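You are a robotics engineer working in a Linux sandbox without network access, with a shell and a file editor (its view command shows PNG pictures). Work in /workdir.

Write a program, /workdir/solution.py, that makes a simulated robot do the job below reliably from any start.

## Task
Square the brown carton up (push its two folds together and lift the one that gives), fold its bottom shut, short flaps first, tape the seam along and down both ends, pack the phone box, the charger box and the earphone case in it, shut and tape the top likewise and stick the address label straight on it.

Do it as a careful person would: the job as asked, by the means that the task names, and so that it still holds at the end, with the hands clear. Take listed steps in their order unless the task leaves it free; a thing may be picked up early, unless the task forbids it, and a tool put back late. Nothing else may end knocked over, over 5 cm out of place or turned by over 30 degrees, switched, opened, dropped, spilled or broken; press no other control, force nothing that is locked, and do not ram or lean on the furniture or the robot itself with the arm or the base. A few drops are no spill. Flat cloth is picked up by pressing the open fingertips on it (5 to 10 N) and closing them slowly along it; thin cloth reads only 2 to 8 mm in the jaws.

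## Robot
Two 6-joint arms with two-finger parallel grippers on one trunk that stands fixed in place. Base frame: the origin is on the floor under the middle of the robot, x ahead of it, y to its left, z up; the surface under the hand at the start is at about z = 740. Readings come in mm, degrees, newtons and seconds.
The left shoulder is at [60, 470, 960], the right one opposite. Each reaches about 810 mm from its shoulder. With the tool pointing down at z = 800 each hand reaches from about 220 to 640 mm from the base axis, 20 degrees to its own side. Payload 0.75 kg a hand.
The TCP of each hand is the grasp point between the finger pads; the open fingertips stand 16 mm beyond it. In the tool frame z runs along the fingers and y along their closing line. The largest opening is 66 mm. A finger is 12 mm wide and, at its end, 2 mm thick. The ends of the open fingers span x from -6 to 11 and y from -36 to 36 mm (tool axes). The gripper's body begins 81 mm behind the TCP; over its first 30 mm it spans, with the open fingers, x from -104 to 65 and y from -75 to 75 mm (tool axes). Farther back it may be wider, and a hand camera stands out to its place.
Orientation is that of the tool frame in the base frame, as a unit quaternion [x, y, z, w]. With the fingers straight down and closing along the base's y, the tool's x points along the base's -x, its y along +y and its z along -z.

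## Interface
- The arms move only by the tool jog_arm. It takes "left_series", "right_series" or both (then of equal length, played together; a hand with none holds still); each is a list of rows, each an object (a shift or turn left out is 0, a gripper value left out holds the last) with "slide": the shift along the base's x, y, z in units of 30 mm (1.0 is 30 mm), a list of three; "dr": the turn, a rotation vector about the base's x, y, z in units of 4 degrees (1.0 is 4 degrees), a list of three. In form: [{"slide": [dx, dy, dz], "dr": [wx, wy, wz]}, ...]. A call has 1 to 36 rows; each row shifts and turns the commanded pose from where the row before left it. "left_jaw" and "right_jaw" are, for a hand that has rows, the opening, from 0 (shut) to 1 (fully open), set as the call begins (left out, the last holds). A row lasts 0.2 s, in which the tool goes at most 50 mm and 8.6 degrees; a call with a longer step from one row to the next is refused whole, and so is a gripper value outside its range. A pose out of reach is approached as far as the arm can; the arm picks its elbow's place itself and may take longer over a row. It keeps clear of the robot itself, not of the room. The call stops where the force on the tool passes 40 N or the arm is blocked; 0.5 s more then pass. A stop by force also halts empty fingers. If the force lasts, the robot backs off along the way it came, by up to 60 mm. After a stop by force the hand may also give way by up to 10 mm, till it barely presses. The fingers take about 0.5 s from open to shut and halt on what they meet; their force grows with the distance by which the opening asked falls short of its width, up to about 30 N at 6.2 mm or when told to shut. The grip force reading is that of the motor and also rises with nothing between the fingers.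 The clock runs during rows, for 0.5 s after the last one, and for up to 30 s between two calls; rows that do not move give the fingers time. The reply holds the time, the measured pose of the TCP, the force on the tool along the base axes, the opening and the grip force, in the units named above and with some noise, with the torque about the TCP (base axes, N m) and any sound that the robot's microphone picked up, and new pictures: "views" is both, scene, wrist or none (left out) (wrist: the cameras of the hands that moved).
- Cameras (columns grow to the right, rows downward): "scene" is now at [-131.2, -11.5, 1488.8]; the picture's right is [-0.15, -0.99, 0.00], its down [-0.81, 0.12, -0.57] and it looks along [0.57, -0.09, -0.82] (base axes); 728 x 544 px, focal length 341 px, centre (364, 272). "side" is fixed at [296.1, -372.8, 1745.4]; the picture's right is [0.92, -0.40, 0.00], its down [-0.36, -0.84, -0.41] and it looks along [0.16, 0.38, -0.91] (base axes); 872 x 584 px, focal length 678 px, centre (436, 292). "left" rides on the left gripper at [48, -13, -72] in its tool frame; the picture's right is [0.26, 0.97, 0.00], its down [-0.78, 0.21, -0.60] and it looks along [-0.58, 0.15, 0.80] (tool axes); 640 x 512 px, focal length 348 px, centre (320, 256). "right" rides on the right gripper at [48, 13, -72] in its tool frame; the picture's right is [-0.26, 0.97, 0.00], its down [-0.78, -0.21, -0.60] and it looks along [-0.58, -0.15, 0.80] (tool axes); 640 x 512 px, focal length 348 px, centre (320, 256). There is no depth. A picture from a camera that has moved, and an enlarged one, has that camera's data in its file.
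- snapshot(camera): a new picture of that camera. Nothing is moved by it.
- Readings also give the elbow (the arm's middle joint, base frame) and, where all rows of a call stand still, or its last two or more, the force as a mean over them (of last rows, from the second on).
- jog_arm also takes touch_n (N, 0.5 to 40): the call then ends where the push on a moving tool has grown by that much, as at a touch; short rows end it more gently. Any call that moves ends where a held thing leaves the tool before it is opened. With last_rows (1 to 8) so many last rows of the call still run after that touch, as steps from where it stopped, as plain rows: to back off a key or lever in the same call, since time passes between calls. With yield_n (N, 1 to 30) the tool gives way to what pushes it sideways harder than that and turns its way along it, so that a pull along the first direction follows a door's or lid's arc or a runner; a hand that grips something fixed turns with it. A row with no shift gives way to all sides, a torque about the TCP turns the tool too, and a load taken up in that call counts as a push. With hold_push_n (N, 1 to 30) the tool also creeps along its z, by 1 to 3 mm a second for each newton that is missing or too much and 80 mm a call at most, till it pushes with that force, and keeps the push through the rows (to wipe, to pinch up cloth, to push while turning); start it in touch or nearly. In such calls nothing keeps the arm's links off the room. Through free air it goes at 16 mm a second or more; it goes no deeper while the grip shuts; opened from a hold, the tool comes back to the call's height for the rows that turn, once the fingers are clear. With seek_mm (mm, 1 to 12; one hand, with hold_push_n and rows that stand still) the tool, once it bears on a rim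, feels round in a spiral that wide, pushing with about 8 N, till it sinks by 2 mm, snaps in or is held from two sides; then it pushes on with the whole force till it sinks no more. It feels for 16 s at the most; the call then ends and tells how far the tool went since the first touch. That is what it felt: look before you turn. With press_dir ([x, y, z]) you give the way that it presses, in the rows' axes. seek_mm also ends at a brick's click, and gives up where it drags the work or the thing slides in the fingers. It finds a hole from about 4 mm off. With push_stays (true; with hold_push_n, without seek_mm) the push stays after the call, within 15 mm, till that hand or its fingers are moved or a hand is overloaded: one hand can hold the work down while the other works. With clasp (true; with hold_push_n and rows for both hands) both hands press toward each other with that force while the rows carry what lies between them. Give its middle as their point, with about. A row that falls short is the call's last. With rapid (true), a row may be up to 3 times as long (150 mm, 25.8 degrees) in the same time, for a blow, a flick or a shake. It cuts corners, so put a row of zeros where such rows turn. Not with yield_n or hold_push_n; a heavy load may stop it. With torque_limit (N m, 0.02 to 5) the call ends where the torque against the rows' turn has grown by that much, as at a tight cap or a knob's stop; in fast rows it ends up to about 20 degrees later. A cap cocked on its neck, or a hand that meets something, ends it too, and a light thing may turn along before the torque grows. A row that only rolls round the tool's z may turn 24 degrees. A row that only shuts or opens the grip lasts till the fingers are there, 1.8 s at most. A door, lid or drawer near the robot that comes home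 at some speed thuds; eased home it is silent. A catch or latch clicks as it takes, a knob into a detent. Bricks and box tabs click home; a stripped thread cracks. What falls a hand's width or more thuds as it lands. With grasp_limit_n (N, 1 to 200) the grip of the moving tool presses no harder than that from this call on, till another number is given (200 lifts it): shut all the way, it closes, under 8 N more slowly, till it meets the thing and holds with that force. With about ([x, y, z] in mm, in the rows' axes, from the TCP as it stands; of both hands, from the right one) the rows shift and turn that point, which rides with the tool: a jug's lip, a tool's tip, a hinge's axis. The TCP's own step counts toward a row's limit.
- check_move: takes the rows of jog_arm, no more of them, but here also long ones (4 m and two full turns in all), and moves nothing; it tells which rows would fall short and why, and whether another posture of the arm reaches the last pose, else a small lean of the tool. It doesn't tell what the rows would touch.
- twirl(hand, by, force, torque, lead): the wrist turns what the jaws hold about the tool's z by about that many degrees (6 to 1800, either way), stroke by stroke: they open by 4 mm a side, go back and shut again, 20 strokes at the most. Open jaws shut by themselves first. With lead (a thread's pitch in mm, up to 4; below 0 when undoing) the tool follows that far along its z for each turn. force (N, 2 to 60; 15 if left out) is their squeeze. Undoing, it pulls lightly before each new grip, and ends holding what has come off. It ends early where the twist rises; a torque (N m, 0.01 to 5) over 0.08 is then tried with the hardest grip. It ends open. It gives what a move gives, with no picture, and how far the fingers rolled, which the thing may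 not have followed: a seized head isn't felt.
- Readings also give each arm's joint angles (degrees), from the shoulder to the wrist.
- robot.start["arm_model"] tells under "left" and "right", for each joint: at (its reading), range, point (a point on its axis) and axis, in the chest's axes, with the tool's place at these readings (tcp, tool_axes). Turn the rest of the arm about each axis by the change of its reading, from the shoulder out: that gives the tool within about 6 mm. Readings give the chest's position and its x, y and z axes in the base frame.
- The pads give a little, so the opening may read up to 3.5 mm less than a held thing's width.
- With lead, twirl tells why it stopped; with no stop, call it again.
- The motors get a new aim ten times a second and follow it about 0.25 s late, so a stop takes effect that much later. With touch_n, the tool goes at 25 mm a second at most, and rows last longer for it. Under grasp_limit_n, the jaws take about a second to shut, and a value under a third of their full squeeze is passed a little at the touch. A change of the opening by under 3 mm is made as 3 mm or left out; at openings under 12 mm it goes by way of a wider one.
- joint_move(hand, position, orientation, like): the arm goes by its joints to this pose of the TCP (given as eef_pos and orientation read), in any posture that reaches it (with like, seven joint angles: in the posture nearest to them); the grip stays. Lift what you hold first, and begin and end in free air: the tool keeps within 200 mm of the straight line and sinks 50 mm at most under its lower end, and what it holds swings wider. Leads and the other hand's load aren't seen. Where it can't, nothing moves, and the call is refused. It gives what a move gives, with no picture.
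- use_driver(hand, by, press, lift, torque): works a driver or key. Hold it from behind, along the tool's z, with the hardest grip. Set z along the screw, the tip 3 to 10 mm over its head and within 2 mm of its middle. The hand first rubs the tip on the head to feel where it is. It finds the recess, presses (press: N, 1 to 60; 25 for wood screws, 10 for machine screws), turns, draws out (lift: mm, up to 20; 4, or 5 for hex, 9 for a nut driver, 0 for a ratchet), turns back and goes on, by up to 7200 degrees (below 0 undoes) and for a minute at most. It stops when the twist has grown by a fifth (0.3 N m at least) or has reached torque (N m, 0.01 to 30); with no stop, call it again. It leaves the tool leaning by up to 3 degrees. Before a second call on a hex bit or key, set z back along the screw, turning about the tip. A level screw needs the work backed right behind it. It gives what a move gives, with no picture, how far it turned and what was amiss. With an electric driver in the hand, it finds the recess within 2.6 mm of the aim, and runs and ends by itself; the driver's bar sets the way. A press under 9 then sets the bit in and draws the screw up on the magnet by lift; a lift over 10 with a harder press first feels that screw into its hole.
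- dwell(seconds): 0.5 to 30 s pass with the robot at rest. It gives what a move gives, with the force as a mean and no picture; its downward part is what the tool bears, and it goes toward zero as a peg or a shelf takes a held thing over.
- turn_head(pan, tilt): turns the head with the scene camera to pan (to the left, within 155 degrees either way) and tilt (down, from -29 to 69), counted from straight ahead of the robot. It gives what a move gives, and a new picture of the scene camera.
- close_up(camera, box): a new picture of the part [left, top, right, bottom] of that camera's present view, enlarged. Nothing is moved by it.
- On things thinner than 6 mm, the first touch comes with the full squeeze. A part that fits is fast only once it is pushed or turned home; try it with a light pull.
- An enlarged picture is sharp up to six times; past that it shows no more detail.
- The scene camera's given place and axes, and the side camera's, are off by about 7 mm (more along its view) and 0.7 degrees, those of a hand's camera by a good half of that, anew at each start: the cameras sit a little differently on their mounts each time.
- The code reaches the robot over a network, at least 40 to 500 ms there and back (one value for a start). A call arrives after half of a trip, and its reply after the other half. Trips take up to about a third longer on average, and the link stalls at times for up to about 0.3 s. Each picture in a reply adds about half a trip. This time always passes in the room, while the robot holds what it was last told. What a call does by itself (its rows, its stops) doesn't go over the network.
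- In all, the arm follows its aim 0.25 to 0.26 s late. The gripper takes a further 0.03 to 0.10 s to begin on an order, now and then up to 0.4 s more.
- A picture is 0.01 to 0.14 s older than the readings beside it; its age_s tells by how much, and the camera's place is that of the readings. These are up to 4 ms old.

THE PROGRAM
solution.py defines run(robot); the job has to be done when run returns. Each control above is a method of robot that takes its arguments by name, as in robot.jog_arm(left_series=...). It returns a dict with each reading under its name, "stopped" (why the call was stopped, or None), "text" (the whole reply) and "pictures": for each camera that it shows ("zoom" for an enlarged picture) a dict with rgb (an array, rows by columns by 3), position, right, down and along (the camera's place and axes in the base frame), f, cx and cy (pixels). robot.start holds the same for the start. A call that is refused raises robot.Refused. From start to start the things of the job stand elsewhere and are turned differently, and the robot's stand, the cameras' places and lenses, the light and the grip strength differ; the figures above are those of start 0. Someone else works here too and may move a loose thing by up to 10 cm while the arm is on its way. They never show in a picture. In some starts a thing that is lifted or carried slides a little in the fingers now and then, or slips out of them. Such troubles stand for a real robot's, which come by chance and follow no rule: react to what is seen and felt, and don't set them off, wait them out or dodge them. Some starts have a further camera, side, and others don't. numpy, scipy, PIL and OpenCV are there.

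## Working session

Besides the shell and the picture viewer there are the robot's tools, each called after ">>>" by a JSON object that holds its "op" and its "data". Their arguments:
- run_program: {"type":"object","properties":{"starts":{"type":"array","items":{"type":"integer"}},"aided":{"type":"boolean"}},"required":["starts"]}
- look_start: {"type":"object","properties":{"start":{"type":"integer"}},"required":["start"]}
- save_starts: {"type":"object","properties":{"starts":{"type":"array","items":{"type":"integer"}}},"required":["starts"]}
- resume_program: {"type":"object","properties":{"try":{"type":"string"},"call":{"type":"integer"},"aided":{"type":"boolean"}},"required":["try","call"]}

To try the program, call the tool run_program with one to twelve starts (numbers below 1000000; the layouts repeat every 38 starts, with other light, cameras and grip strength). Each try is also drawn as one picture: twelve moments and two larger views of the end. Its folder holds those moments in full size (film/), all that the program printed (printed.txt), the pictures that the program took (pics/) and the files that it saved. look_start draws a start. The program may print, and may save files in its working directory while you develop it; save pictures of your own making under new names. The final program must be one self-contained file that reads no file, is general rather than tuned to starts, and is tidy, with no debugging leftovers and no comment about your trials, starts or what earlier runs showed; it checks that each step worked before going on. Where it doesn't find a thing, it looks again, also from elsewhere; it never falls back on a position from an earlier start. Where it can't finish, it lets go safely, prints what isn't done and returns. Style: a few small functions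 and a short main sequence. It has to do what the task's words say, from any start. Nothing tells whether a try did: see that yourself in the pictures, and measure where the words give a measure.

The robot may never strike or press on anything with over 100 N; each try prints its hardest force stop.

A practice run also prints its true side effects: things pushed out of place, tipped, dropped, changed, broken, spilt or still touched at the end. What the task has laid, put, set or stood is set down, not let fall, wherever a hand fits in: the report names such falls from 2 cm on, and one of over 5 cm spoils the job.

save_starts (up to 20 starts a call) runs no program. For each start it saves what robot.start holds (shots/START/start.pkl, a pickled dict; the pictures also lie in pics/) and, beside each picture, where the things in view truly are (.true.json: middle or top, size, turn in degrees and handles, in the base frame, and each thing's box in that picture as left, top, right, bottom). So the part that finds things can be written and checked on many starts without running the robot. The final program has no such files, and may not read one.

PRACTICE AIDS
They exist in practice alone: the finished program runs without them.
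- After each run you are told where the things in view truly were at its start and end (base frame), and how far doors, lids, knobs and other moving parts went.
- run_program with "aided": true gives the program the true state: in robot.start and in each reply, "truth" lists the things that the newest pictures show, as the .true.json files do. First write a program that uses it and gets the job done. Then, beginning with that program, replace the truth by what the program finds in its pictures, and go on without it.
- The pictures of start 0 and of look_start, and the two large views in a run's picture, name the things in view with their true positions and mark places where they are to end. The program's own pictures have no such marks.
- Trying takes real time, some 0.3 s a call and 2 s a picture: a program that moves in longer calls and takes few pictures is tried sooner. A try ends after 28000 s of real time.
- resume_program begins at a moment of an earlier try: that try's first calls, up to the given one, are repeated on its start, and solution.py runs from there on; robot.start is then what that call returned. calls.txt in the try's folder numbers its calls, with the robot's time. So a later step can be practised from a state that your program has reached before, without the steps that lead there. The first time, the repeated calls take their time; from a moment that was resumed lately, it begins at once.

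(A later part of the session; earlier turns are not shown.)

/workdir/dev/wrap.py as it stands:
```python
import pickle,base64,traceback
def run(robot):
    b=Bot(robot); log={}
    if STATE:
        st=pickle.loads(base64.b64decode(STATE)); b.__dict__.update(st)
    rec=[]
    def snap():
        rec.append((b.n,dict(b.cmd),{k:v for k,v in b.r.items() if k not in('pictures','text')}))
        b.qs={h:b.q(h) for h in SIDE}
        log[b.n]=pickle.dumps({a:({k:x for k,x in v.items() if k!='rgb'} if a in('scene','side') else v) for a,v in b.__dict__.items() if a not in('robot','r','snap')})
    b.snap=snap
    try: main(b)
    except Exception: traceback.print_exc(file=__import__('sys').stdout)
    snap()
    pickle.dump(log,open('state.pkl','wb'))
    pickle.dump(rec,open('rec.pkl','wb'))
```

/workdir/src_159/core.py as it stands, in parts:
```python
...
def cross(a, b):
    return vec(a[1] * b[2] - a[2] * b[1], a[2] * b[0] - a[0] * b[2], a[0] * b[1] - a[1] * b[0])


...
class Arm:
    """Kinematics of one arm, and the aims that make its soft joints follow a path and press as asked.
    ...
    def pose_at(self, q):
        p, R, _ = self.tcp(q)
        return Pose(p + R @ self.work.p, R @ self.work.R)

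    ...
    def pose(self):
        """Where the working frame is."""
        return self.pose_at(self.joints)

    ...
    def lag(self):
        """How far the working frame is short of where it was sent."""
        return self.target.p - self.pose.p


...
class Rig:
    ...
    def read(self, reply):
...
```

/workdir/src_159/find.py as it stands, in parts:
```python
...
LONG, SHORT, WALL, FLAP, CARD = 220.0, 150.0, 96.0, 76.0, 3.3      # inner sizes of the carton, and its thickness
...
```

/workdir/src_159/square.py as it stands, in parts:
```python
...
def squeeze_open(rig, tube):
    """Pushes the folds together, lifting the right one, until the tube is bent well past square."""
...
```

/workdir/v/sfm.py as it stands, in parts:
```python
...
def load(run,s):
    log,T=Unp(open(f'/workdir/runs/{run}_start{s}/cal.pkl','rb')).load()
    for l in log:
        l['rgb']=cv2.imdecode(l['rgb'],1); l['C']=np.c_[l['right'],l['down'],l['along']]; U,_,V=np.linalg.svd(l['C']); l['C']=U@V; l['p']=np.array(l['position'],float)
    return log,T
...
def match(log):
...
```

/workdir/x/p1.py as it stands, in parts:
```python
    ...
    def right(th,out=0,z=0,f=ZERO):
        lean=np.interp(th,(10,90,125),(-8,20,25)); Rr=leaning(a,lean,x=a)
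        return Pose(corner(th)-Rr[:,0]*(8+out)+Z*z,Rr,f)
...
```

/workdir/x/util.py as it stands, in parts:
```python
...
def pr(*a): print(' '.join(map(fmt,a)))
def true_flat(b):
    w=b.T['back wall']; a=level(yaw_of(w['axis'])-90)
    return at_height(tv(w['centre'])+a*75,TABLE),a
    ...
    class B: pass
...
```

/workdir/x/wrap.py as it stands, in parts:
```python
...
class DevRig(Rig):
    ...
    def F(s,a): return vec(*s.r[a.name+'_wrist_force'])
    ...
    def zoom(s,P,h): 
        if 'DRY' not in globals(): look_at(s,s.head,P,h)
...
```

```bash
cd /workdir && cat src/goods.py; cat x/wrap.py | head -80; cat mk.py final.py
```

```text
# ---------------------------------------------------------------- goods

FLOOR, OVER_FLAPS, GOOD_WEIGHT = TABLE + 7, TABLE + 220, 1.0
# Where each good goes in the carton: how far along the seam, how far beyond it, and at what height it comes to rest.
STOWAGE = {'phone box': (-26, 34, FLOOR), 'charger box': (-18, -37, FLOOR), 'earphone case': (0, 30, FLOOR + 34)}
HUES = {'phone box': 0.045, 'charger box': 0.145, 'earphone case': 0.09}     # by how much each stands out from the card at least
# A hand with its fingers either side of a good, tipped by lean toward the good's length and by slant about it.
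Grip = namedtuple('Grip', 'arm good lean slant', defaults=(0,))


def gap(thing, others):
    """The least room on the table between a thing, which may be at many places, and others."""
    rooms = []
    for other in others:
        axes = np.array([way for along in (thing.along, other.along) for way in (along, cross(Z, along))])
        extents = np.abs(axes @ axes.T) @ vec(*thing.size[:2], *other.size[:2]) / 2
        rooms.append((np.abs((thing.centre - other.centre) @ axes.T) - extents).max(-1))
    return np.min(rooms, axis=0)


def aspects(good):
    """A good as it lies for a hand that comes from either end, or from either side if the jaws span its length."""
    length, width, height = good.size
    turned = Thing(good.centre, cross(Z, good.along), (width, length, height))
    return [aspect._replace(along=aspect.along * way) for aspect in [good, turned][:1 + (length < 60)] for way in (1, -1)]


def pose_for(grip):
    good, lean = grip.good, grip.lean
    height = max(6 + lean / 8 + abs(grip.slant) / 2, good.size[2] - 17)
    return Pose(good.centre + height * Z, turn(good.along, grip.slant) @ leaning(good.along, lean, x=good.along))


def usable(grip, others):
    low = pose_for(grip)
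    poses, opening = (low, shifted(low, 50 * Z)), min(66, grip.good.size[1] + 16)
    return (all(map(grip.arm.reaches, poses)) and all(grip.arm.clearance(pose, others, opening) > 3 for pose in poses)
            and gap(grip.good, [other for other in others if other.size[2] > 60]) > -3)


def grips_on(rig, good, others, leans=(20, 28, 10, 38, 45), slants=(0, 10, -10, 16, -16)):
    """The ways to grip a good where it lies, the handiest first, except those that have missed."""
    for slant, lean, aspect, arm in product(slants if good.size[1] < 55 else (0,), leans, aspects(good), rig.arms):
        grip = Grip(arm, aspect, lean, slant)
        if (aspect.along @ arm.homeward(good.centre) > -0.4 and usable(grip, others)
                and all(row_count(pose_for(grip), miss, 8, 6) > 1 for miss in rig.scene.misses)):
            yield grip


def as_seen(grip, good):
    """The same grip on a good that lies a little otherwise."""
    return grip._replace(good=max(aspects(good), key=lambda aspect: aspect.along @ grip.good.along))


def take(rig, name, grip):
    """Grips a good and gives the grip it is held with; None if that did not work out."""
    arm = grip.arm
    rig.retire(rig.arms[arm is rig.left])
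    rig.swing({arm: arm.raised(shifted(pose_for(grip), 45 * grip.good.along), 100)}, jaws={arm: grip.good.size[1] + 16})
    for height in (50, 25):
        if not confirm(rig, arm, name, *rig.scene.goods[name][:2]):
            break
        grip = as_seen(grip, rig.scene.goods[name])
        rig.reach({arm: shifted(pose_for(grip), height * Z)}, speed=15, jaws={arm: grip.good.size[1] + 16})
    else:
        pose = pose_for(grip)
        del rig.scene.goods[name]
        rig.move({arm: shifted(pose, 7 * Z)}, speed=6); rig.show(f'down {grip.lean} {grip.slant}',arm)
        if arm.lag()[2] > -7:
            rig.move({arm: pose}, speed=6)
            rig.grip(arm, 0, grasp_limit_n=18); rig.show('shut',arm)
            if abs(arm.width + 1.5 - grip.good.size[1]) < 6:
                third = pose.R.T @ grip.good.along * grip.good.size[0] / 3
                arm.hold(arm.pose, GOOD_WEIGHT, [(-third, 25), (third, 25)])
                return grip
            rig.grip(arm, 66, grasp_limit_n=200)
        rig.scene.misses.append(pose)
    rig.move({arm: arm.raised(arm.target, 70)})
    return None


def put_down(rig, grip):
    arm, pose = grip.arm, pose_for(grip)
    rig.move({arm: arm.raised(arm.target, 50)})
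    rig.swing({arm: arm.raised(pose, 100)})
    rig.reach({arm: shifted(pose, 25 * Z)})
    rig.move({arm: shifted(pose, -2 * Z)}, speed=8)
    arm.release()
    rig.grip(arm, grip.good.size[1] + 14, grasp_limit_n=200)
    rig.move({arm: [shifted(pose, 50 * Z), arm.raised(pose, 120)]})


def lies_in_carton(rig, name):
    """Looks into the open carton for the hue of a good."""
    def stands_out(view):
        places, contrast = contrasts(view, kind._replace(tint=kind.tint - np.mean(kind.tint)), box.top, (110, 110))
        inside = np.all(np.abs((places - box.top[:2]) @ np.c_[box.along, cross(Z, box.along)][:2]) < (85, 52), axis=-1); inlook(rig,name,view,contrast[inside].max())
        return contrast[inside].max()

    box, kind = rig.scene.box, KINDS[name]
    return any(stands_out(views[-1]) > HUES[name] for views in views_of(rig, box.top - 40 * Z, 180))


def stow(rig, name, grip):
    """Lowers the held good into the carton, with the hand slanted so that it fits between the flaps."""
    def pose(part, height):
        slant = -0.43 * aside * part
        p = at_height(box.top, height + source.p[2] - TABLE + width / 2 * abs(sin(slant)))
        return Pose(p + t * ramp(part, 0.3, -15, 1, along) + cross(t, Z) * aside * part, turn(t, slant) @ leaning(t, 28, x=t))

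    arm, source, width = grip.arm, pose_for(grip), grip.good.size[1]
    rig.move({arm: arm.raised(source, OVER_FLAPS - source.p[2])})
    box = find_box(rig, rig.scene.box)
    t, (along, aside, floor) = box.along, STOWAGE[name]
    inside = [pose(0.3, box.top[2] + 20), pose(0.5, box.top[2] - 16), pose(1, max(floor + 10, FLOOR + 46)), pose(1, floor - 2)]
    above = arm.raised(inside[0], OVER_FLAPS - inside[0].p[2])
    rig.swing({arm: above})
    rig.reach({arm: inside[0]}, speed=15); psee(rig,'0',name,box,arm)
    rig.move({arm: inside[1:]}, speed=8); psee(rig,'in',name,box,arm)
    arm.release()
    rig.grip(arm, width + 8, grasp_limit_n=200)
    rig.move({arm: inside[-2::-1] + [above]}, speed=12); psee(rig,'out',name,box,arm)


def packing_zone(scene, margin=0):
    """Where the carton stands with its flaps spread."""
    return Thing(packing_spot(scene), SEAM, (LONG + 10 + 2 * margin, SHORT + 80 + 2 * margin, WALL + FLAP + 4))


def zones_in_use(scene):
    """Where the carton and the hands will be before the goods are packed."""
    goal = flat_goal(scene)
    return flat_route(scene)[2::2] + [Thing(goal, Y, (400, 260)), Thing(goal + 215 * Y, Y, (90, 50)),
                                      Thing(work_spot(scene) + 15 * SEAM, SEAM, (290, 190))]


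class Clearing:
    """Plans how to shift the goods out of the zones in use, to places from which they can be packed."""

    def __init__(self, rig, in_use):
        self.rig, self.scene = rig, (scene := rig.scene)
        self.in_use, self.box = in_use, packing_zone(scene, 6 if scene.box else 0)
        self.spots = np.array([(x, y, TABLE) for x in scene.edge + np.arange(30, 350, 10) for y in np.arange(-400, scene.mat, 10)
                               if norm((x, -abs(y)) - SHOULDER[:2]) < 610])
        self.bounds = [Thing(vec(scene.edge - 500, 0, TABLE), X, (1000, 4000)),
                       Thing(vec(0, scene.mat + 520, TABLE), X, (4000, 1000)),
                       block_round(scene.gun, 40), scene.placard._replace(centre=scene.placard.centre - 15 * X)]

    def packable(self, name, goods, leans=(28, 20, 38)):
        later = [good for other, good in goods.items() if list(STOWAGE).index(other) > list(STOWAGE).index(name)]
        return any(grips_on(self.rig, goods[name], later + self.scene.feeder + [self.box], leans, (0,)))

    def untidiness(self, name, goods):
        return 2 if gap(goods[name], self.in_use) < -2 else not self.packable(name, goods)

    def shifts(self, name, goods):
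        """Grips to take a good with and to put it down with: at the nearest free place, the foremost and the hindmost."""
        good, others = goods[name], [goods[other] for other in goods if other != name] + self.scene.feeder
        sources = list(islice(grips_on(self.rig, good, others + [self.scene.carton]), 8))
        places = []
        for along in (good.along, X, Y, level(45), level(135)):
            anywhere = Thing(self.spots, along, good.size)
            free = (gap(anywhere, self.in_use + self.bounds + [self.scene.carton]) > 7) & (gap(anywhere, others) > 15)
            places += [Thing(spot, along, good.size) for spot in self.spots[free]]
        for order in (lambda p: norm(p - good.centre), lambda p: p[0] - p[1] / 4, lambda p: -p[0] - p[1]):
            options = ((source, Grip(source.arm, aspect, source.lean), place)
                       for place in sorted(places if sources else [], key=lambda place: order(place.centre))
                       if self.packable(name, {**goods, name: place}, (28, 20))
                       for source in sources for aspect in aspects(place) if aspect.size == source.good.size)
            yield from islice((option for option in options if usable(option[1], others + [self.scene.carton])), 1)

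    def plan(self):
        """The fewest shifts, as (name, grip to take, grip to put down), that leave the goods as tidy as can be."""
        trials = [([], self.scene.goods)]
        best, least = [], math.inf
        for moves, goods in trials:
            untidiness = sum(self.untidiness(name, goods) for name in goods)
            if untidiness < least:
                best, least = moves, untidiness
            if not least:
                break
            for name in [name for name in goods if all(name != move[0] for move in moves)]:
                trials += [(moves + [(name, source, goal)], {**goods, name: place})
                           for source, goal, place in self.shifts(name, goods)]
        return best

    def slides(self, name):
        """Paths, as {arm: poses}, for fingertips that slide a good which can't be gripped to where it can."""
        good = self.scene.goods[name]
        others = [thing for thing in self.scene.obstacles() if thing is not good]
        if not self.untidiness(name, self.scene.goods) or any(grips_on(self.rig, good, others)):
            return
        for distance, way in product((40, 70, 100), compass(16)):
            stops = good.centre + np.outer(np.linspace(0, distance, 5), way)
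            rooms = [gap(good._replace(centre=stops), [other]) for other in others + self.bounds]
            blocked = any(room.min() < min(room[0] - 1, 5) for room in rooms)
            if blocked or not any(grips_on(self.rig, good._replace(centre=stops[-2]), others)):
                continue
            for shift, arm, lean in product((0, 0.25, -0.25), self.rig.arms, (15, 30, 45)):
                home, on_top = arm.homeward(good.centre), good.along * good.size[0] * shift + Z * good.size[2]
                path = [Pose(stop + on_top, leaning(home, lean, x=home)) for stop in stops]
                if all(arm.reaches(pose) and arm.clearance(pose, others, 0) > 3 for pose in path):
                    yield {arm: path}


def fetch(rig, name, grip, deliver):
    """Picks a good up and delivers it; after trouble it is set down where it was."""
    arm = grip.arm
    try:
        if grip := take(rig, name, grip):
            rig.move({arm: shifted(arm.target, 50 * Z)}, speed=15)
            deliver(grip)
    except Dropped:
        rig.move({arm: arm.raised(arm.target, max(0, OVER_FLAPS - arm.target.p[2]))}, jaws={arm: 50}, grasp_limit_n=200)
    except Trouble:
        if arm.load:
            rig.move({arm: arm.raised(arm.target, 80)})
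            put_down(rig, grip)
        raise
    if name not in rig.scene.goods:
        rig.scene.places[name] = arm.pose.p


def clear_the_way(rig, in_use):
    goods = rig.scene.goods
    for _ in range(8):
        clearing = Clearing(rig, in_use)
        if moves := clearing.plan():
            name, source, goal = moves[0]
            fetch(rig, name, source, lambda grip: put_down(rig, goal))
        elif slide := next(((name, paths) for name in goods for paths in clearing.slides(name)), None):
            name, paths = slide
            rig.retire()
            drag(rig, paths, 5)
            del goods[name]
        else:
            break
        if name not in goods:
            find(rig, name)


def pack_good(rig, name):
    scene = rig.scene
    for _ in range(7):
        if name not in scene.goods:
            if lies_in_carton(rig, name):
                return
            find(rig, name)
        spread_long_flaps(rig)
        others = [good for other, good in scene.goods.items() if other != name] + scene.feeder + [scene.carton]
        if grip := next(grips_on(rig, scene.goods[name], others, (28, 20, 38, 24, 33)), None):
            fetch(rig, name, grip, lambda grip: stow(rig, name, grip))
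            find_box(rig, scene.box)
        else:
            shift_carton(rig, packing_spot(scene) - 110 * Y)
            clear_the_way(rig, [packing_zone(scene)])
    raise Trouble(f'the {name} cannot be picked up')
np.set_printoptions(precision=1,suppress=True,linewidth=220)
class DevRig(Rig):
    def __init__(s,robot):
        s.T={}; s.n=0; s.log={}; s.rec=[]; s.dev={}; s.gauge=ZERO; s.last=None
        Rig.__init__(s,robot)
    def read(s,r):
        if 'left_width' in r: s.r={k:v for k,v in r.items() if k not in('pictures','truth')}
        for t in r.get('truth') or []: s.T[t['name'].replace('brown carton ','')]=t
        for l in r['text'].split('\n'):
            if l.startswith('heard'): s.dev.setdefault('news',[]).append(l[7:])
            if l.startswith('heard') and 'rip' not in l or 'out of reach' in l: print('TEXT',s.n,l[:200])
        if r.get('stopped'): print('STOP',s.n,r['stopped'][:110])
        return Rig.read(s,r)
    def snap(s):
        f=io.BytesIO(); Pk(f).dump({a:v for a,v in s.__dict__.items() if a not in('robot','log','rec','last')}); s.log[s.n]=f.getvalue()
    def call(s,c,**k):
        if c!='jog_arm': s.snap()
        s.n+=1; r=Rig.call(s,c,**k)
        s.rec.append((s.n,[(a.goal,a.joints,a.aim,a.force,a.way,a.leads) for a in s.arms]))
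        return r
    def play(s,*a,**k):
        s.snap(); Rig.play(s,*a,**k)
    def F(s,a): return vec(*s.r[a.name+'_wrist_force'])
    def show(s,tag='',*arms):
        if 'DRY' not in globals(): pr(' ',s.n,tag,*[x for a in arms or s.arms for x in(a.name[0],a.pose.p,'lag',a.lag(),s.F(a),a.width)])
    def zoom(s,P,h): 
        if 'DRY' not in globals(): look_at(s,s.head,P,h)
class Pk(pickle.Pickler):
    def persistent_id(s,o): return o.shape if isinstance(o,np.ndarray) and o.ndim==3 and o.size>1e5 else None
class Unp(pickle.Unpickler):
    def persistent_load(s,shape): return np.broadcast_to(np.uint8(0),shape)
    def find_class(s,m,n): return globals()[n] if m.split('.')[0] not in('numpy','builtins','collections','copyreg') else super().find_class(m,n)
def run(robot):
    import types
    sys.modules.setdefault(Arm.__module__,types.ModuleType(Arm.__module__))
    for k,v in list(globals().items()):
        if isinstance(v,type) and v.__module__==Arm.__module__: setattr(sys.modules[Arm.__module__],k,v)
    b=DevRig(robot); DEV[:]=[b]
    if STATE:
        b.__dict__.update(Unp(io.BytesIO(base64.b64decode(STATE))).load())
        for k,v in Scene().__dict__.items(): b.scene.__dict__.setdefault(k,v)
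        if b.scene.gun_home is b.scene.gun: b.scene.gun_home=None
    out=sys.stdout
    if 'DRY' not in globals(): sys.stdout=open('log.txt','w',buffering=1)
    try: main(b)
    except Exception as e:
        if 'DRY' in globals(): raise
        print('FAIL',b.n,repr(e)[:120],where(e)); b.show('end')
    sys.stdout=out
    if 'DRY' not in globals():
        b.snap(); pickle.dump(b.log,open('state.pkl','wb')); pickle.dump(b.rec,open('rec.pkl','wb'))
        L=open('log.txt').read().split('\n'); print('\n'.join(L[-30:] if STATE else [l for l in L if l.startswith(('FAIL','STOP','RETRY'))]+L[-3:]))
def where(e): return ' < '.join(f'{f.name}:{f.lineno}' for f in traceback.extract_tb(e.__traceback__)[:0:-1] if f.name not in('<lambda>','play','call','steps_of','main'))
#!/usr/bin/env python3
# mk.py [run:call] experiment.py : all of src/ + x/util.py + experiment + harness
import sys,pickle,base64,glob,py_compile,os
os.chdir('/workdir'); a=sys.argv[1:]; st=''
if ':' in a[0]:
    r,c=a.pop(0).split(':'); r,_,s=r.partition('_'); d=glob.glob(f'runs/{int(r):03d}_start{s or "*"}')[0]
    log=pickle.load(open(d+'/state.pkl','rb')); c=int(c) if c else max(log)
    st=base64.b64encode(log[c]).decode(); print(d,c)
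src=[f'src/{n}.py' for n in open('src/ORDER').read().split()]
open('solution.py','w').write(''.join(open(f).read()+'\n' for f in src+['x/util.py']+a)+f'STATE={st!r}\n'+open('x/wrap.py').read())
py_compile.compile('solution.py',doraise=True)
os.system('python3 dry.py')
#!/usr/bin/env python3
"""builds the clean solution.py from src/"""
import re,os,ast,sys
os.chdir('/workdir')
s='\n\n'.join(open(f'src/{n}.py').read().rstrip('\n')+'\n' for n in open('src/ORDER').read().split())
s=re.sub(r"; (flaps|gsee|fsee|psee|lsee|hsee|inlook|rig\.show|rig\.zoom|pr|dev_trouble)\(.*$|; 'DRY' in .*$","",s,flags=re.M)
s=re.sub(r"^ *pr\(.*\n","",s,flags=re.M)
s=re.sub(r"\n{4,}","\n\n\n",s)
open(sys.argv[1] if sys.argv[1:] else 'solution.py','w').write(s)
t=ast.parse(s); import builtins,collections
used=collections.Counter(n.id for n in ast.walk(t) if isinstance(n,ast.Name) and isinstance(n.ctx,ast.Load))+collections.Counter(n.attr for n in ast.walk(t) if isinstance(n,ast.Attribute) and isinstance(n.ctx,ast.Load))
made={n.id for n in ast.walk(t) if isinstance(n,ast.Name) and isinstance(n.ctx,ast.Store)}|{n.name for n in ast.walk(t) if isinstance(n,(ast.FunctionDef,ast.ClassDef,ast.ExceptHandler))}|{n.arg for n in ast.walk(t) if isinstance(n,ast.arg)}|{(a.asname or a.name) for n in ast.walk(t) if isinstance(n,(ast.Import,ast.ImportFrom)) for a in n.names}
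print('unused',sorted(k for k in made|{n.attr for n in ast.walk(t) if isinstance(n,ast.Attribute) and isinstance(n.ctx,ast.Store)} if k and not used[k]))
print('undefined',sorted({n.id for n in ast.walk(t) if isinstance(n,ast.Name)}-made-set(dir(builtins))))
for f in ast.walk(t):
    if isinstance(f,ast.FunctionDef):
        L={n.id for n in ast.walk(f) if isinstance(n,ast.Name) and isinstance(n.ctx,ast.Load)}
        u={n.id for n in ast.walk(f) if isinstance(n,ast.Name) and isinstance(n.ctx,ast.Store)}|{a.arg for a in f.args.args}
        if u-L-{'_','self'}: print('local',f.name,u-L-{'_','self'})
L=s.split('\n'); print(len(L),'lines;',sum(len(l)>130 for l in L),'over 130;',[i+1 for i,l in enumerate(L) if re.search(r'\w\); \w',l) and '"""' not in l and '#' not in l])
```

```bash
cd /workdir && ls runs | tail -22 && tail -25 runs/160_start243/log.txt && echo ---- && tail -25 runs/161_start243/log.txt && sed -n 112,140p runs/160_start243/calls.txt | cut -c1-220; cat x/util.py | head -90
```

```text
152_start204
153_start190
154_start190
155_start190
156_start190
157_start190
158_start196
159_start229
159_start230
159_start232
159_start233
159_start235
159_start237
159_start238
159_start239
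159_start240
159_start243
159_start244
159_start246
160_start233
160_start243
161_start243
2 aim left [0 0 0] [0 0 0]
3 aim right [0 0 0] [0 0 0]
gauge [3 0 0]
53 find phone box [0 0 0] 38 1
58 flat [412 -141] 25 39 e [-1 2] 0
60 confirm phon l True [1 -1 0] 56
65 confirm phon l True [1 -1 0] 49
  69 down 20 0 l [313 154 762] lag [0 0 0] [0 0 3] 66
  71 shut l [313 154 755] lag [0 0 0] [0 1 2] 57
83 confirm earp l True [0 0 0] 53
85 confirm earp l True [0 -1 -1] 43
  88 down 20 0 l [299 30 755] lag [1 1 1] [-2 4 3] 66
  90 shut l [297 29 746] lag [3 1 2] [-4 4 2] 57
122 flat [370 -116] 86 40 e [-1 1] 0
STOP 134 stopped in row 8 (right hand): the force on the tool passed its limit at 45 N (the readings are from after the
FAIL 134 Trouble('stopped in row 8 (right hand): the force on the tool passed its limit at 45 N (the readings are from after the  move:344 < squeeze_open:1348 < square_up:1409
  134 end l [386 81 740] lag [0 0 0] [-2 4 4] 0 r [357 -317 745] lag [0 0 0] [-2 -1 4] 29
----
140 aim left [3 -5 5] [-1 -1 -1]
141 aim right [4 -1 -5] [-1 0 0]
142 box [533 -172] 174 1 [-3 0 2 -1] 11 e [165 -56] 88 th 2 [-3 0 2 -1]
142 loose [[367 -151 740] [0 1 0] 2]
STOP 157 stopped in row 6 (right hand): the force on the tool passed its limit at 50 N (the readings are from after the
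FAIL 157 Trouble('stopped in row 6 (right hand): the force on the tool passed its limit at 50 N (the readings are from after the  move:344 < squeeze_open:1348 < square_up:1409
  157 end l [385 81 740] lag [0 0 0] [-3 4 5] 0 r [355 -318 745] lag [0 0 0] [-3 -1 3] 29
112 230.9 s close_up
113 238.3 s jog_arm
114 239.8 s jog_arm
115 240.7 s jog_arm
116 241.6 s jog_arm
117 242.5 s jog_arm
118 243.6 s jog_arm
119 247.4 s jog_arm
120 249.3 s jog_arm
121 254.1 s jog_arm
122 254.3 s close_up
123 264.0 s jog_arm
124 265.1 s jog_arm
125 266.0 s jog_arm
126 266.9 s jog_arm
127 267.9 s jog_arm
128 269.2 s jog_arm
129 270.1 s jog_arm
130 271.0 s jog_arm
131 271.9 s jog_arm
132 272.8 s jog_arm
133 273.7 s jog_arm
134 276.0 s jog_arm
from scipy.optimize import least_squares
import pickle,base64,traceback,sys,io,time
DEV=[]
def tv(x): return np.array(x,float)
def fmt(x):
    if isinstance(x,(np.ndarray,tuple,list)): return '['+' '.join(fmt(v) for v in x)+']'
    return str(round(x)) if isinstance(x,(float,np.floating)) else str(x)
def pr(*a): print(' '.join(map(fmt,a)))
def true_flat(b):
    w=b.T['back wall']; a=level(yaw_of(w['axis'])-90)
    return at_height(tv(w['centre'])+a*75,TABLE),a
def true_box(b):
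    c=b.T['brown carton']; f=tv(c['centre']); t=level(c['yaw']); th=b.T['left wall']['now']
    w=cross(Z,t); s=np.sign((tv(b.T['back wall']['centre'])-f)@w)
    m=f+s*w*76.6*sin(th)+t*75*cos(th)
    if t@(b.scene.box.along if b.scene.box else vec(-.3,1,0))<0: t=-t
    return at_height(m,TABLE),t,cross(Z,t)
def true_flaps(b):
    c,t,w=true_box(b); end='bottom' if b.T['left bottom flap']['pivot'][2]>b.T['left top flap']['pivot'][2] else 'top'
    F=[b.T[f'{h} {end} flap'] for h in('left','right','front','back') if f'{h} {end} flap' in b.T]
    return [max(F,key=lambda f:unit(at_height(tv(f['pivot'])-c,0))@d)['now'] for d in(t,w,-t,-w)]
def flaps(b,tag='',*a):
    if 'DRY' in globals() or not b.T: return
    c,t,w=true_box(b); pr(' ',b.n,tag,true_flaps(b),'th',b.T['left wall']['now'],(c+b.gauge)[:2],yaw_of(t),*a,*[x for a in b.arms if a.pose.p[2]<1000 for x in(a.name[0],np.c_[t,w,Z].T@a.lag(),norm(b.F(a)))])
TN={'label':'address label','tape gun':'blue tape gun'}
def true_thing(T,k):
    t=T[TN.get(k,k)]; L,W,H=t['size']; return Thing(at_height(t['centre'],TABLE),level(t['yaw']+90*(W>L)),SIZES.get(k))
def true_scene(T):
    class B: pass
    B.T=T; lead=T.get('yellow test lead',{'centre':[325,386]})['centre']; s=Scene(); s.edge,s.mat=max(235,lead[0]-90),lead[1]-121
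    s.goods={k:true_thing(T,k) for k in STOWAGE}; s.label=true_thing(T,'label'); s.carton=Thing(*true_flat(B),(370,248,12))
    g=T.get('blue tape gun',{'centre':[470,-500,769],'yaw':0}); G=turn(Z,g['yaw']); s.note_tube(*(s.carton.centre-75*s.carton.along)[:2],yaw_of(s.carton.along),2); s.gun=Pose(tv(g['centre'])+G@vec(141.5,-50.5,0),G)
    return s
def true_gun(b,G0):
    t=b.T['blue tape gun']; c=tv(t['centre']); h=tv(t['handles'][0])
    def res(w):
        G=Rotation.from_rotvec(w).as_matrix()@G0; hz=math.hypot(G[0,0],G[1,0])
        return np.r_[c+G@vec(-93.8,-16.9,0)-h,2*(math.degrees(math.acos(np.clip(G[2,2],-1,1)))-t['tilt']),2*hz*wrap(yaw_of(G[:,0])-t['yaw']),w*10]
    G=Rotation.from_rotvec(least_squares(res,np.zeros(3)).x).as_matrix()@G0
    return Pose(c+G@vec(141.5,-50.5,0)+b.gauge,G)
def gsee(b,tag,box,end=None):
    if 'DRY' in globals() or not b.T: return
    h=b.right; g=true_gun(b,h.pose.R); c,t,w=true_box(b); B=np.c_[t,w,Z]; c=c+b.gauge; c0=b.dev.setdefault(round(box.top[2]),c)
    pr(' ',b.n,tag,'r',B.T@(g.p-at_height(c,box.top[2]+2)),'al',yaw_of((-g.R[2,0],-g.R[:,0]@t)),'lag',B.T@h.lag(),'box',(B.T@(c-c0))[:2],' '.join(b.dev.pop('news',[])))
def fsee(b,tag):
    if 'DRY' in globals() or not b.T: return
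    c=b.T['brown carton']; pr(' ',b.n,tag,tv(c['centre']),c['yaw'],c['tilt'],*[x for a in b.arms for x in (a.name[0],a.lag(),b.F(a),a.width)])
def psee(b,tag,name,box,arm):
    if 'DRY' in globals() or not b.T: return
    g=b.T[name]; c,t,w=true_box(b); B=np.c_[t,-w,Z]
    pr(' ',b.n,tag,name[:5],B.T@(tv(g['centre'])-c+TABLE*Z),'tilt',g['tilt'],'box',(B.T@(c+b.gauge-box.top))[:2],true_flaps(b),'lag',B.T@arm.lag(),arm.width)
def lsee(b,tag):
    if 'DRY' in globals() or not b.T: return
    t=b.T['address label']; L=b.left; c,a,w=true_box(b); B=np.c_[a,w,Z]
    pr(' ',b.n,tag,B.T@(tv(t['centre'])-c+TABLE*Z),'yaw',wrap(t['yaw']+90-yaw_of(a),180),'tilt',t['tilt'],t['foot_top_z'],'lag',L.lag(),L.width,*b.dev.pop('news',[]))
    b.zoom(L.pose.p,130)
def hsee(b,tag):
    if 'DRY' in globals() or not b.T: return
    g=b.T['blue tape gun']; h=b.right; pr(' ',b.n,tag,tv(g['centre']),g['yaw'],g['tilt'],tv(g['handles'][0]),'hand',h.pose.p,h.lag(),b.F(h),h.width)
def inlook(b,k,v,c):
    if 'DRY' not in globals(): pr(' ',b.n,'inside',k,v.shot.camera.name,c*1000); keep(b,'in',[v],args=(b.scene.box,))
def packed(v):
    s=v.shot; return dict(s.picture,rgb=cv2.imencode('.png',v.rgb)[1],cam=s.camera.name,joints=s.joints,width=s.width,limbs=s.limbs)
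def keep(b,tag,views,**k):
    if 'DRY' not in globals(): pickle.dump(dict(k,views=[packed(v) for v in views],T=dict(b.T),gauge=b.gauge,errors={c.name:c.errors for c in(b.head,b.left.camera,b.right.camera)}),open(f'v{b.n:03d}_{tag}.pkl','wb'))
def hook(f):
    name=f.__name__[1:]; old=globals()[name]; globals()[name]=lambda *a,**k:f(old,*a,**k)
if 'DRY' not in globals():
    @hook
    def _refine(old,views,*a,**k):
        m=old(views,*a,**k); b=DEV[0]
        if b.last is None or b.last[0] is not views or m.score>b.last[1].score or len(m.values)==8: b.last=views,m
        return m
    @hook
    def _match_gun(old,views,gun):
        m=old(views,gun); b=DEV[0]; e=[]
        if b.T:
            f=slipped(gun,m.values); g=true_gun(b,f.R); c,t,_=true_box(b); R=turn(Z,wrap(yaw_of(b.scene.box.along)-yaw_of(t))); g=Pose(at_height(b.scene.box.top,TABLE)+R@(g.p-b.gauge-c),R@g.R); e=['e',g.R.T@(f.p-g.p)]
            keep(b,'gun',views,args=(gun,g,0))
        pr(b.n,'gun',m.values,m.score*100,*e); return m
    def thing_err(b,k):
        s=b.scene; t=s.label if k=='label' else s.goods.get(k) or Thing(s.gun.p-s.gun.R@vec(141.5,-50.5,0),s.gun.R[:,0],0)
        if TN.get(k,k) not in b.T: return ''
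        g=true_thing(b.T,k); e=at_height(t.centre-g.centre,0)
        if k=='phone box' and not b.gauge.any(): b.gauge=e; pr('gauge',e)
        return np.r_[(e-b.gauge)[:2],wrap(yaw_of(t.along)-yaw_of(g.along),180)]
    @hook
    def _find(old,b,k):
        try: old(b,k)
        except Trouble: keep(b,k[:4],b.last[0]); raise
```

```bash
cd /workdir && cat > x/m3.py <<'EOF'
def main(b):
    old=b.move
    def mv(*a,**k):
        try: old(*a,**k)
        finally:
            if 'DRY' not in globals() and b.T:
                c,al=true_flat(b); B=np.c_[al,cross(al,Z),Z]
                pr(b.n,'th',b.T['left wall']['now']*10,'tilt',b.T['brown carton']['tilt'],c[:2]+b.gauge[:2],*[x for a in b.arms for x in (a.name[0],B.T@(a.pose.p-c-b.gauge),B.T@a.lag(),B.T@b.F(a))])
                if b.right.pose.p[2]<790 and b.right.force.any(): b.zoom(b.right.pose.p,45)
    b.__dict__['move']=mv
    snap=b.snap
    b.__dict__['snap']=lambda: None
    squeeze_open(b,b.scene.tube)
EOF
./mk.py 160_243:122 x/m3.py 2>&1 | tail -3
```

```text
dry 25 ok 142
runs/160_start243 122
```

>>> {"op": "resume_program", "data": {"try": "160_start243", "call": 122, "aided": true}}

```text
start 243: the program ran to its end; ended at 357 s after 27 calls; force stops 0; side effects: none; picture: runs/162_start243/film.png
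truly, at the start (base frame, mm): phone box middle [309.0, 155.0, 757.0], turned -82.0 degrees; brown carton inside top [460.0, -73.0, 818.0], turned -155.0 degrees; charger box middle [494.0, 137.0, 757.0], turned 31.0 degrees; earphone case middle [297.0, 31.0, 752.0], turned 95.0 degrees; address label middle [590.0, 89.0, 815.0], turned -87.0 degrees; brown carton back wall middle [342.0, -174.0, 751.0], turned to 178.0 degrees (shut 90.0, open 0.0); brown carton back bottom flap middle [305.0, -96.0, 751.0], turned to 0.0 degrees (shut 90.0, open 0.0); brown carton back top flap middle [378.0, -253.0, 751.0], turned to 0.0 degrees (shut 90.0, open 0.0); brown carton front bottom flap middle [441.0, -33.0, 742.0], turned to 0.0 degrees (shut 90.0, open 0.0); brown carton left wall middle [509.0, -96.0, 748.0], turned to 2.0 degrees (shut 90.0, open 0.0); brown carton left bottom flap middle [475.0, -21.0, 748.0], turned to 0.0 degrees (shut 90.0, open 0.0); brown carton front top flap middle [514.0, -189.0, 742.0], turned to 0.0 degrees (shut 90.0, open 0.0); yellow banana plug middle [347.0, 533.0, 746.0], turned 0.0 degrees; yellow banana plug middle [303.0, 533.0, 746.0], turned 0.0 degrees; white usb plug middle [408.0, 531.0, 744.0], turned 0.0 degrees; brown carton left top flap middle [544.0, -171.0, 748.0], turned to 0.0 degrees (shut 90.0, open 0.0)
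truly, at the end (base frame, mm): brown carton middle [387.0, -34.0, 742.0], turned -91.0 degrees; phone box middle [298.0, 163.0, 757.0], turned -91.0 degrees; brown carton inside top [345.0, -33.0, 818.0], turned -91.0 degrees; charger box middle [502.0, 172.0, 757.0], turned 30.0 degrees; earphone case middle [366.0, 170.0, 752.0], turned -180.0 degrees; address label middle [590.0, 89.0, 815.0], turned -87.0 degrees; brown carton left wall middle [389.0, 65.0, 818.0], turned to 80.0 degrees (shut 90.0, open 0.0); brown carton left bottom flap middle [307.0, 66.0, 818.0], turned to 0.4 degrees (shut 90.0, open 0.0); brown carton left top flap middle [472.0, 63.0, 818.0], turned to 0.0 degrees (shut 90.0, open 0.0); brown carton back wall middle [387.0, -60.0, 893.0], turned to 100.0 degrees (shut 90.0, open 0.0); brown carton back bottom flap middle [300.0, -58.0, 893.0], turned to -0.0 degrees (shut 90.0, open 0.0); brown carton back top flap middle [473.0, -62.0, 893.0], turned to 0.5 degrees (shut 90.0, open 0.0); yellow test lead middle [325.0, 386.0, 743.0]; white test lead middle [430.0, 389.0, 742.0]; label feeder middle [616.0, 90.0, 777.0], turned -87.0 degrees; brown carton front bottom flap middle [301.0, -32.0, 742.0], turned to 0.3 degrees (shut 90.0, open 0.0)
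truly, parts that move: brown carton back wall turns from 90 (shut) to 0 (open) degrees: 178 at the start, 45 to 178 on the way, 100 at the end; brown carton back bottom flap turns from 90 (shut) to 0 (open) degrees: 0 at the start, 0 to 0 on the way, -0 at the end; brown carton back top flap turns from 90 (shut) to 0 (open) degrees: 0 at the start, 0 to 0.6 on the way, 0.5 at the end; brown carton front bottom flap turns from 90 (shut) to 0 (open) degrees: 0 at the start, 0 to 0.3 on the way, 0.3 at the end; brown carton left wall turns from 90 (shut) to 0 (open) degrees: 2 at the start, 2 to 135 on the way, 80 at the end; brown carton left bottom flap turns from 90 (shut) to 0 (open) degrees: 0 at the start, 0 to 0.4 on the way, 0.4 at the end; brown carton front top flap turns from 90 (shut) to 0 (open) degrees: 0 at the start, 0 to 0.1 on the way, 0.1 at the end; brown carton left top flap turns from 90 (shut) to 0 (open) degrees: 0 at the start, 0 to 0 on the way, 0 at the end
124 th 20 tilt 0 [370 -117] l [201 0 39] [-2 0 1] [-2 1 4] r [-200 -3 43] [-2 1 0] [0 0 3]
128 th 20 tilt 0 [370 -117] l [198 0 10] [1 0 -1] [1 -3 4] r [-201 1 13] [-1 -3 -1] [-3 -4 4]
129 th 20 tilt 0 [370 -117] l [198 0 7] [1 0 -1] [1 -2 3] r [-200 2 11] [-1 -3 -2] [-1 -5 4]
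130 th 20 tilt 0 [370 -117] l [198 0 4] [1 0 -1] [3 -3 4] r [-200 1 8] [-2 -3 -2] [-2 -5 4]
131 th 20 tilt 0 [370 -117] l [198 -1 1] [1 1 -1] [2 -3 5] r [-200 2 4] [-2 -3 -1] [-2 -5 5]
132 th 20 tilt 0 [370 -117] l [198 1 0] [1 -1 -3] [10 -10 13] r [-200 3 4] [-2 -4 -4] [-6 -10 18]
133 th 20 tilt 0 [370 -117] l [198 1 0] [1 -1 -6] [11 -11 18] r [-200 4 4] [-1 -6 -7] [-11 -11 29]
134 th 20 tilt 0 [372 -104] l [185 -2 0] [1 0 -6] [10 -10 17] r [-187 13 5] [10 -9 0] [-13 -6 3]
135 th 23 tilt 0 [378 -103] l [185 -3 0] [0 -2 -6] [10 -9 16] r [-187 7 8] [-2 -3 -3] [-13 -6 4]
137 th 61 tilt 0 [380 -101] l [184 -3 0] [-1 -3 -6] [10 -7 16] r [-187 7 18] [-2 -2 -2] [-12 -1 -7]
139 th 108 tilt 0 [380 -99] l [182 -2 1] [-1 -5 -7] [10 -7 16] r [-187 9 29] [-3 -3 -3] [-13 0 -7]
141 th 121 tilt 0 [383 -96] l [181 -3 1] [-3 -6 -7] [12 -8 19] r [-187 8 32] [-6 -5 -6] [-21 1 -4]
143 th 192 tilt 0 [382 -89] l [176 -2 1] [-5 -8 -7] [12 -6 17] r [-187 3 51] [-9 2 -4] [-8 7 -4]
144 th 1323 tilt 0 [381 40] l [-3 -3 130] [5 5 -4] [3 0 -5] r [-169 15 159] [-3 1 -1] [-7 -7 0]
147 th 800 tilt 0 [392 15] l [71 -9 7] [0 2 1] [6 -5 3] r [-177 -5 160] [-2 1 -4] [5 8 -2]
148 th 800 tilt 0 [392 15] l [104 -7 38] [2 1 2] [-5 7 -6] r [-193 -8 201] [-2 2 -3] [1 1 -6]
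149 th 800 tilt 0 [392 15] l [155 -8 190] [1 2 1] [-2 1 -4] r [-245 -10 350] [-1 5 -2] [2 2 -5]
```

```bash
cd /workdir && sed -n 113,117p src/square.py && cat > tmp/r.py <<'EOF'
import pickle,sys,numpy as np
src=''.join(open(f'src/{n}.py').read()+'\n' for n in open('src/ORDER').read().split())
exec(src)
import __main__
class U(pickle.Unpickler):
    def find_class(s,m,n): return globals()[n] if n in('Pose',) else super().find_class(m,n)
np.set_printoptions(precision=1,suppress=True,linewidth=200)
for d,lo,hi in(('160_start243',127,134),('161_start243',150,157),('162_start243',127,135)):
    rec=U(open(f'runs/{d}/rec.pkl','rb')).load(); a=Arm('right'); print(d)
    for n,arms in rec:
        if lo<=n<=hi:
            goal,j,aim,f,way,leads=arms[1]
            print(n,a.pose_at(goal).p,a.pose_at(j).p,(goal-j),way,leads[:,1:3].T.ravel())
EOF
python3 tmp/r.py; grep -h -c . runs/159_start*/printed.txt | tr '\n' ' '; grep -H Trouble runs/159_start*/printed.txt | cut -c1-170
```

```text
        rig.feel({left: -Z, right: -Z})
        hover = Pose(right.pose.p + 0.5 * Z, right.target.R)
        rig.move({right: [hover, shifted(hover, along * ((left.pose.p - hover.p) @ along - LONG - SHORT + 8))]}, speed=6)
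        rig.move({right: Pose(right.pose.p, hover.R, 10 * along)}, speed=4)
        errors = {arm: arm.pose.p - pose.p for arm, pose in hands().items()}
160_start243
127 [ 354.5 -318.5  783. ] [ 355.6 -318.3  783.6] [-0.1  0.1  0.1  0.   0.1 -0.3] [ 1. -1.  1.  1. -1.  1.] [-1.5 -0.3  0.   0.6]
128 [ 354.5 -318.5  752. ] [ 351.8 -319.   753.2] [-0.1  0.4 -0.2  1.2 -0.3 -0.6] [ 1.   1.  -0.3  1.  -1.  -1. ] [-1.5 -0.3  0.   0.6]
129 [ 354.5 -318.5  749. ] [ 353.4 -317.9  750.2] [-0.2  0.3 -0.1  0.4 -0.1 -0.1] [ 1.   1.  -0.8  1.  -1.  -1. ] [-1.5 -0.3  0.   0.6]
130 [ 354.5 -318.5  746. ] [ 353.7 -317.9  747. ] [-0.2  0.2  0.   0.7 -0.2 -0.2] [ 1.  1. -1.  1. -1. -1.] [-1.5 -0.3  0.   0.6]
131 [ 354.5 -318.5  743. ] [ 354.6 -317.9  743.8] [-0.2  0.1  0.2  0.8 -0.1 -0.4] [ 1.  1. -1.  1. -1. -1.] [-1.5 -0.3  0.   0.6]
132 [ 354.5 -318.5  740. ] [ 355.5 -318.4  743.6] [ 0.   0.6  0.1  1.1 -0.4 -0.7] [ 1.  1. -1.  1. -1. -1.] [-1.5 -0.3  0.   0.6]
133 [ 354.5 -318.5  737. ] [ 355.7 -318.3  743.4] [ 0.1  1.2  0.1  1.5 -0.7 -1.1] [ 1.  1. -1.  1. -1. -1.] [-1.5 -0.3  0.   0.6]
134 [ 358.5 -280.4  743.9] [ 357.4 -316.6  744.5] [ 6.6  1.1 -2.2  1.9 -1.6  1.2] [ 1.  1. -1.  1. -1.  1.] [-1.5 -0.3  0.   0.6]
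161_start243
150 [ 354.6 -318.6  783. ] [ 356.  -318.8  783.7] [ 0.3 -0.  -0.  -0.9 -0.1 -0.7] [1. 1. 1. 1. 1. 1.] [-0.4  0.6  0.3  0.5]
151 [ 354.6 -318.6  752. ] [ 354.3 -320.4  750.3] [ 0.3 -0.3 -0.1 -0.3  0.1 -0.1] [ 1.   1.  -0.3  1.  -1.  -1. ] [-0.4  0.6  0.3  0.5]
152 [ 354.6 -318.6  749. ] [ 353.9 -320.6  747.1] [ 0.3 -0.3 -0.1 -0.2  0.1 -0.4] [ 1.   1.  -0.8  1.  -1.  -1. ] [-0.4  0.6  0.3  0.5]
153 [ 354.6 -318.6  746. ] [ 353.4 -319.7  744.5] [ 0.1 -0.2 -0.2 -0.2  0.1 -0.6] [ 1.  1. -1.  1. -1. -1.] [-0.4  0.6  0.3  0.5]
154 [ 354.6 -318.6  743. ] [ 353.9 -319.3  743.8] [ 0.1  0.2 -0.2 -0.1 -0.  -0.9] [ 1.  1. -1.  1. -1. -1.] [-0.4  0.6  0.3  0.5]
155 [ 354.6 -318.6  740. ] [ 354.5 -319.3  743.6] [ 0.2  0.7 -0.3  0.3 -0.3 -1.1] [ 1.  1. -1.  1. -1. -1.] [-0.4  0.6  0.3  0.5]
156 [ 354.6 -318.6  740. ] [ 354.9 -319.7  743.6] [ 0.3  0.7 -0.3  0.2 -0.3 -1. ] [ 1.  1. -1.  1. -1. -1.] [-0.4  0.6  0.3  0.5]
157 [ 357.9 -280.   744.1] [ 355.3 -318.2  744.6] [ 6.9  1.3 -2.9  1.2 -1.4  0.8] [ 1.  1. -1.  1. -1.  1.] [-0.4  0.6  0.3  0.5]
162_start243
127 [ 354.5 -318.5  783. ] [ 355.7 -315.7  785.3] [-0.2  0.1  0.4 -0.2 -0.6  0.1] [ 1. -1. -1.  1.  1. -1.] [-1.3 -0.2 -0.4  0.6]
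128 [ 354.5 -318.5  752. ] [ 357.4 -317.8  753. ] [-0.1 -0.   0.4  0.2 -0.   0.2] [ 1.  1. -1.  1. -1. -1.] [-1.3 -0.2 -0.4  0.6]
129 [ 354.5 -318.5  749. ] [ 358.  -317.5  750.8] [-0.1  0.1  0.5  0.2 -0.1 -0.1] [ 1.  1. -1.  1. -1. -1.] [-1.3 -0.2 -0.4  0.6]
130 [ 354.5 -318.5  746. ] [ 357.4 -317.   748. ] [-0.1  0.1  0.4  0.1 -0.3 -0. ] [ 1.  1. -1.  1. -1. -1.] [-1.3 -0.2 -0.4  0.6]
131 [ 354.5 -318.5  743. ] [ 358.1 -316.9  744.3] [-0.1 -0.1  0.6  0.1 -0.2 -0.1] [ 1.  1. -1.  1. -1. -1.] [-1.3 -0.2 -0.4  0.6]
132 [ 354.5 -318.5  740. ] [ 359.1 -316.9  743.7] [ 0.   0.3  0.6  0.4 -0.5 -0.5] [ 1.  1. -1.  1. -1. -1.] [-1.3 -0.2 -0.4  0.6]
133 [ 354.5 -318.5  737. ] [ 360.1 -317.6  743.7] [ 0.3  0.9  0.6  0.6 -0.8 -0.8] [ 1.  1. -1.  1. -1. -1.] [-1.3 -0.2 -0.4  0.6]
134 [ 362.8 -280.9  744.2] [ 370.7 -291.9  744.6] [2.  0.1 0.2 0.4 0.1 0.7] [ 1.  1. -1.  1. -1.  1.] [-1.3 -0.2 -0.4  0.6]
135 [ 370.7 -291.9  744.6] [ 373.8 -290.3  747.8] [ 0.1  0.2  0.5 -0.  -0.6  0.5] [-1.  1. -1. -1.  1.  1.] [-1.3 -0.2 -0.4  0.6]
6 1 1 1 1 1 1 1 1 7 1 1 runs/159_start229/printed.txt:Trouble: stopped in row 8 (right hand): the force on the tool passed its limit at 40 N (the readings are from after the stop); the commanded
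runs/159_start229/printed.txt:Trouble: a flap does not bend
runs/159_start229/printed.txt:Trouble: a flap does not bend
runs/159_start229/printed.txt:Trouble: a flap does not bend
runs/159_start229/printed.txt:Trouble: a flap does not bend
runs/159_start243/printed.txt:Trouble: stopped in row 8 (right hand): the force on the tool passed its limit at 45 N (the readings are from after the stop); the commanded
runs/159_start243/printed.txt:Trouble: stopped in row 6 (right hand): the force on the tool passed its limit at 51 N (the readings are from after the stop); the commanded
runs/159_start243/printed.txt:Trouble: stopped in row 3 (right hand): the arm was blocked; the commanded pose is now the measured one
runs/159_start243/printed.txt:Trouble: stopped in row 5 (right hand): the force on the tool passed its limit at 40 N (the readings are from after the stop); the commanded
runs/159_start243/printed.txt:Trouble: the right hand cannot reach [447. -37. 956.]
runs/159_start243/printed.txt:Trouble: the right hand cannot reach [ 494. -430.  790.]
```

```bash
cd /workdir && cat > tmp/r2.py <<'EOF'
import pickle,sys,io,re,glob,numpy as np
src=''.join(open(f'src/{n}.py').read()+'\n' for n in open('src/ORDER').read().split())
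exec(src)
class Unp(pickle.Unpickler):
    def persistent_load(s,shape): return np.broadcast_to(np.uint8(0),shape)
    def find_class(s,m,n): return globals()[n] if m.split('.')[0] not in('numpy','builtins','collections','copyreg') else super().find_class(m,n)
rows=[]
for d in sorted(glob.glob('runs/1[1-6]*')):
    try: log=open(d+'/log.txt').read().split('\n'); st=pickle.load(open(d+'/state.pkl','rb'))
    except Exception: continue
    cur=None
    for l in log:
        m=re.match(r'\s+(\d+) \[([-\d ]+)\] r \[([-\d ]+)\].*box \[([-\d ]+)\]',l)
        if not m: continue
        n=int(m[1]); stop=list(map(int,m[2].split())); r=list(map(int,m[3].split())); bx=list(map(int,m[4].split()))
        if n not in st: continue
        try: S=Unp(io.BytesIO(st[n])).load()
        except Exception as e: break
        h=S['right']; box=S['scene'].box; B=np.c_[box.along,cross(Z,box.along),Z]
        p=(h.pose.p-box.top-Z*CARD/2)@B; lag=h.lag()@B; lp=(S['left'].pose.p-box.top)@B
        if stop[:2]==[-126,-8] or stop[:2]==[-127,-8]: cur=dict(d=d[5:],climb=[],lay=[],l0=lp[0]); rows.append(cur)
        elif cur is not None and len(stop)==4 and stop[2]==-35: cur['climb'].append((stop[1],round(p[2]),r[2]))
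        elif cur is not None and len(stop)==5 and stop[1]==12 and len(cur['lay'])<3: cur['lay'].append((round(p[2]),round(lag[0]),r[2],bx[0]))
for c in rows:
    if c['climb'] and c['lay']: print(c['d'],c['climb'][-1],*c['lay'])
EOF
python3 tmp/r2.py | tail -70
```

```text
(no output)
```

```bash
cd /workdir && grep -n " r \[" runs/160_start233/log.txt | head -14; ls runs/*/state.pkl | tail -30 | tr '\n' ' '; grep -l " al " runs/*/log.txt | wc -l; sed -i 's/except Exception as e: break/except Exception as e: print(d,repr(e)[:80]); break/' tmp/r2.py; python3 tmp/r2.py | tail -3
```

```text
14:  136 bent [56 -7 0 0] th 83 [368 -105] 137 2 r [0 1 -2] 4
16:  148 bent [27 -7 54 -6] th 83 [376 -106] 136 3 r [1 2 -4] 10
18:  159 level [92 -7 88 -2] th 87 [378 -102] 135 l [0 1 2] 12 r [-2 0 3] 7
19:  165 deep [156 -8 151 -1] th 89 [378 -102] 136 l [3 3 -2] 5 r [0 -1 -3] 13
25:  195 before [95 20 92 20] th 88 [366 -114] 136 l [0 0 1] 14 r [-1 -1 0] 9
26:  196 90 [95 90 92 90] th 87 [371 -113] 134 l [2 -1 0] 15 r [0 -1 1] 9
27:  197 pressed [95 90 92 90] th 87 [371 -113] 134 l [2 0 0] 21 r [0 0 1] 16
29:  207 across [95 90 92 90] th 87 [369 -116] 134 l [1 1 0] 23 r [1 0 0] 16
32:  222 gripped r [482 -552 749] lag [0 1 1] [-6 1 2] 22
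36:  235 gripped r [487 -507 752] lag [-2 2 0] [-4 2 4] 22
38:  242 [-140 -52 -46] r [-135 -8 -26] al -49 lag [-1 7 -14] box [0 0] 
39:  245 [-125 -52 -46 8] r [-127 -1 -46] al -46 lag [1 0 -2] box [0 0] rip
40:  246 [-125 -8 -35 8] r [-126 -6 -7] al -33 lag [-7 2 -4] box [0 0] rip
41:  247 [-125 -2 -35 8] r [-121 -8 4] al -34 lag [-12 4 -11] box [0 0] rip
runs/139_start25/state.pkl runs/139_start26/state.pkl runs/139_start27/state.pkl runs/142_start84/state.pkl runs/143_start84/state.pkl runs/144_start84/state.pkl runs/145_start84/state.pkl runs/147_start17/state.pkl runs/148_start122/state.pkl runs/148_start127/state.pkl runs/148_start131/state.pkl runs/148_start148/state.pkl runs/148_start23/state.pkl runs/149_start122/state.pkl runs/149_start127/state.pkl runs/149_start131/state.pkl runs/149_start34/state.pkl runs/152_start190/state.pkl runs/152_start196/state.pkl runs/152_start204/state.pkl runs/153_start190/state.pkl runs/154_start190/state.pkl runs/155_start190/state.pkl runs/156_start190/state.pkl runs/157_start190/state.pkl runs/158_start196/state.pkl runs/160_start233/state.pkl runs/160_start243/state.pkl runs/161_start243/state.pkl runs/162_start243/state.pkl 58
```

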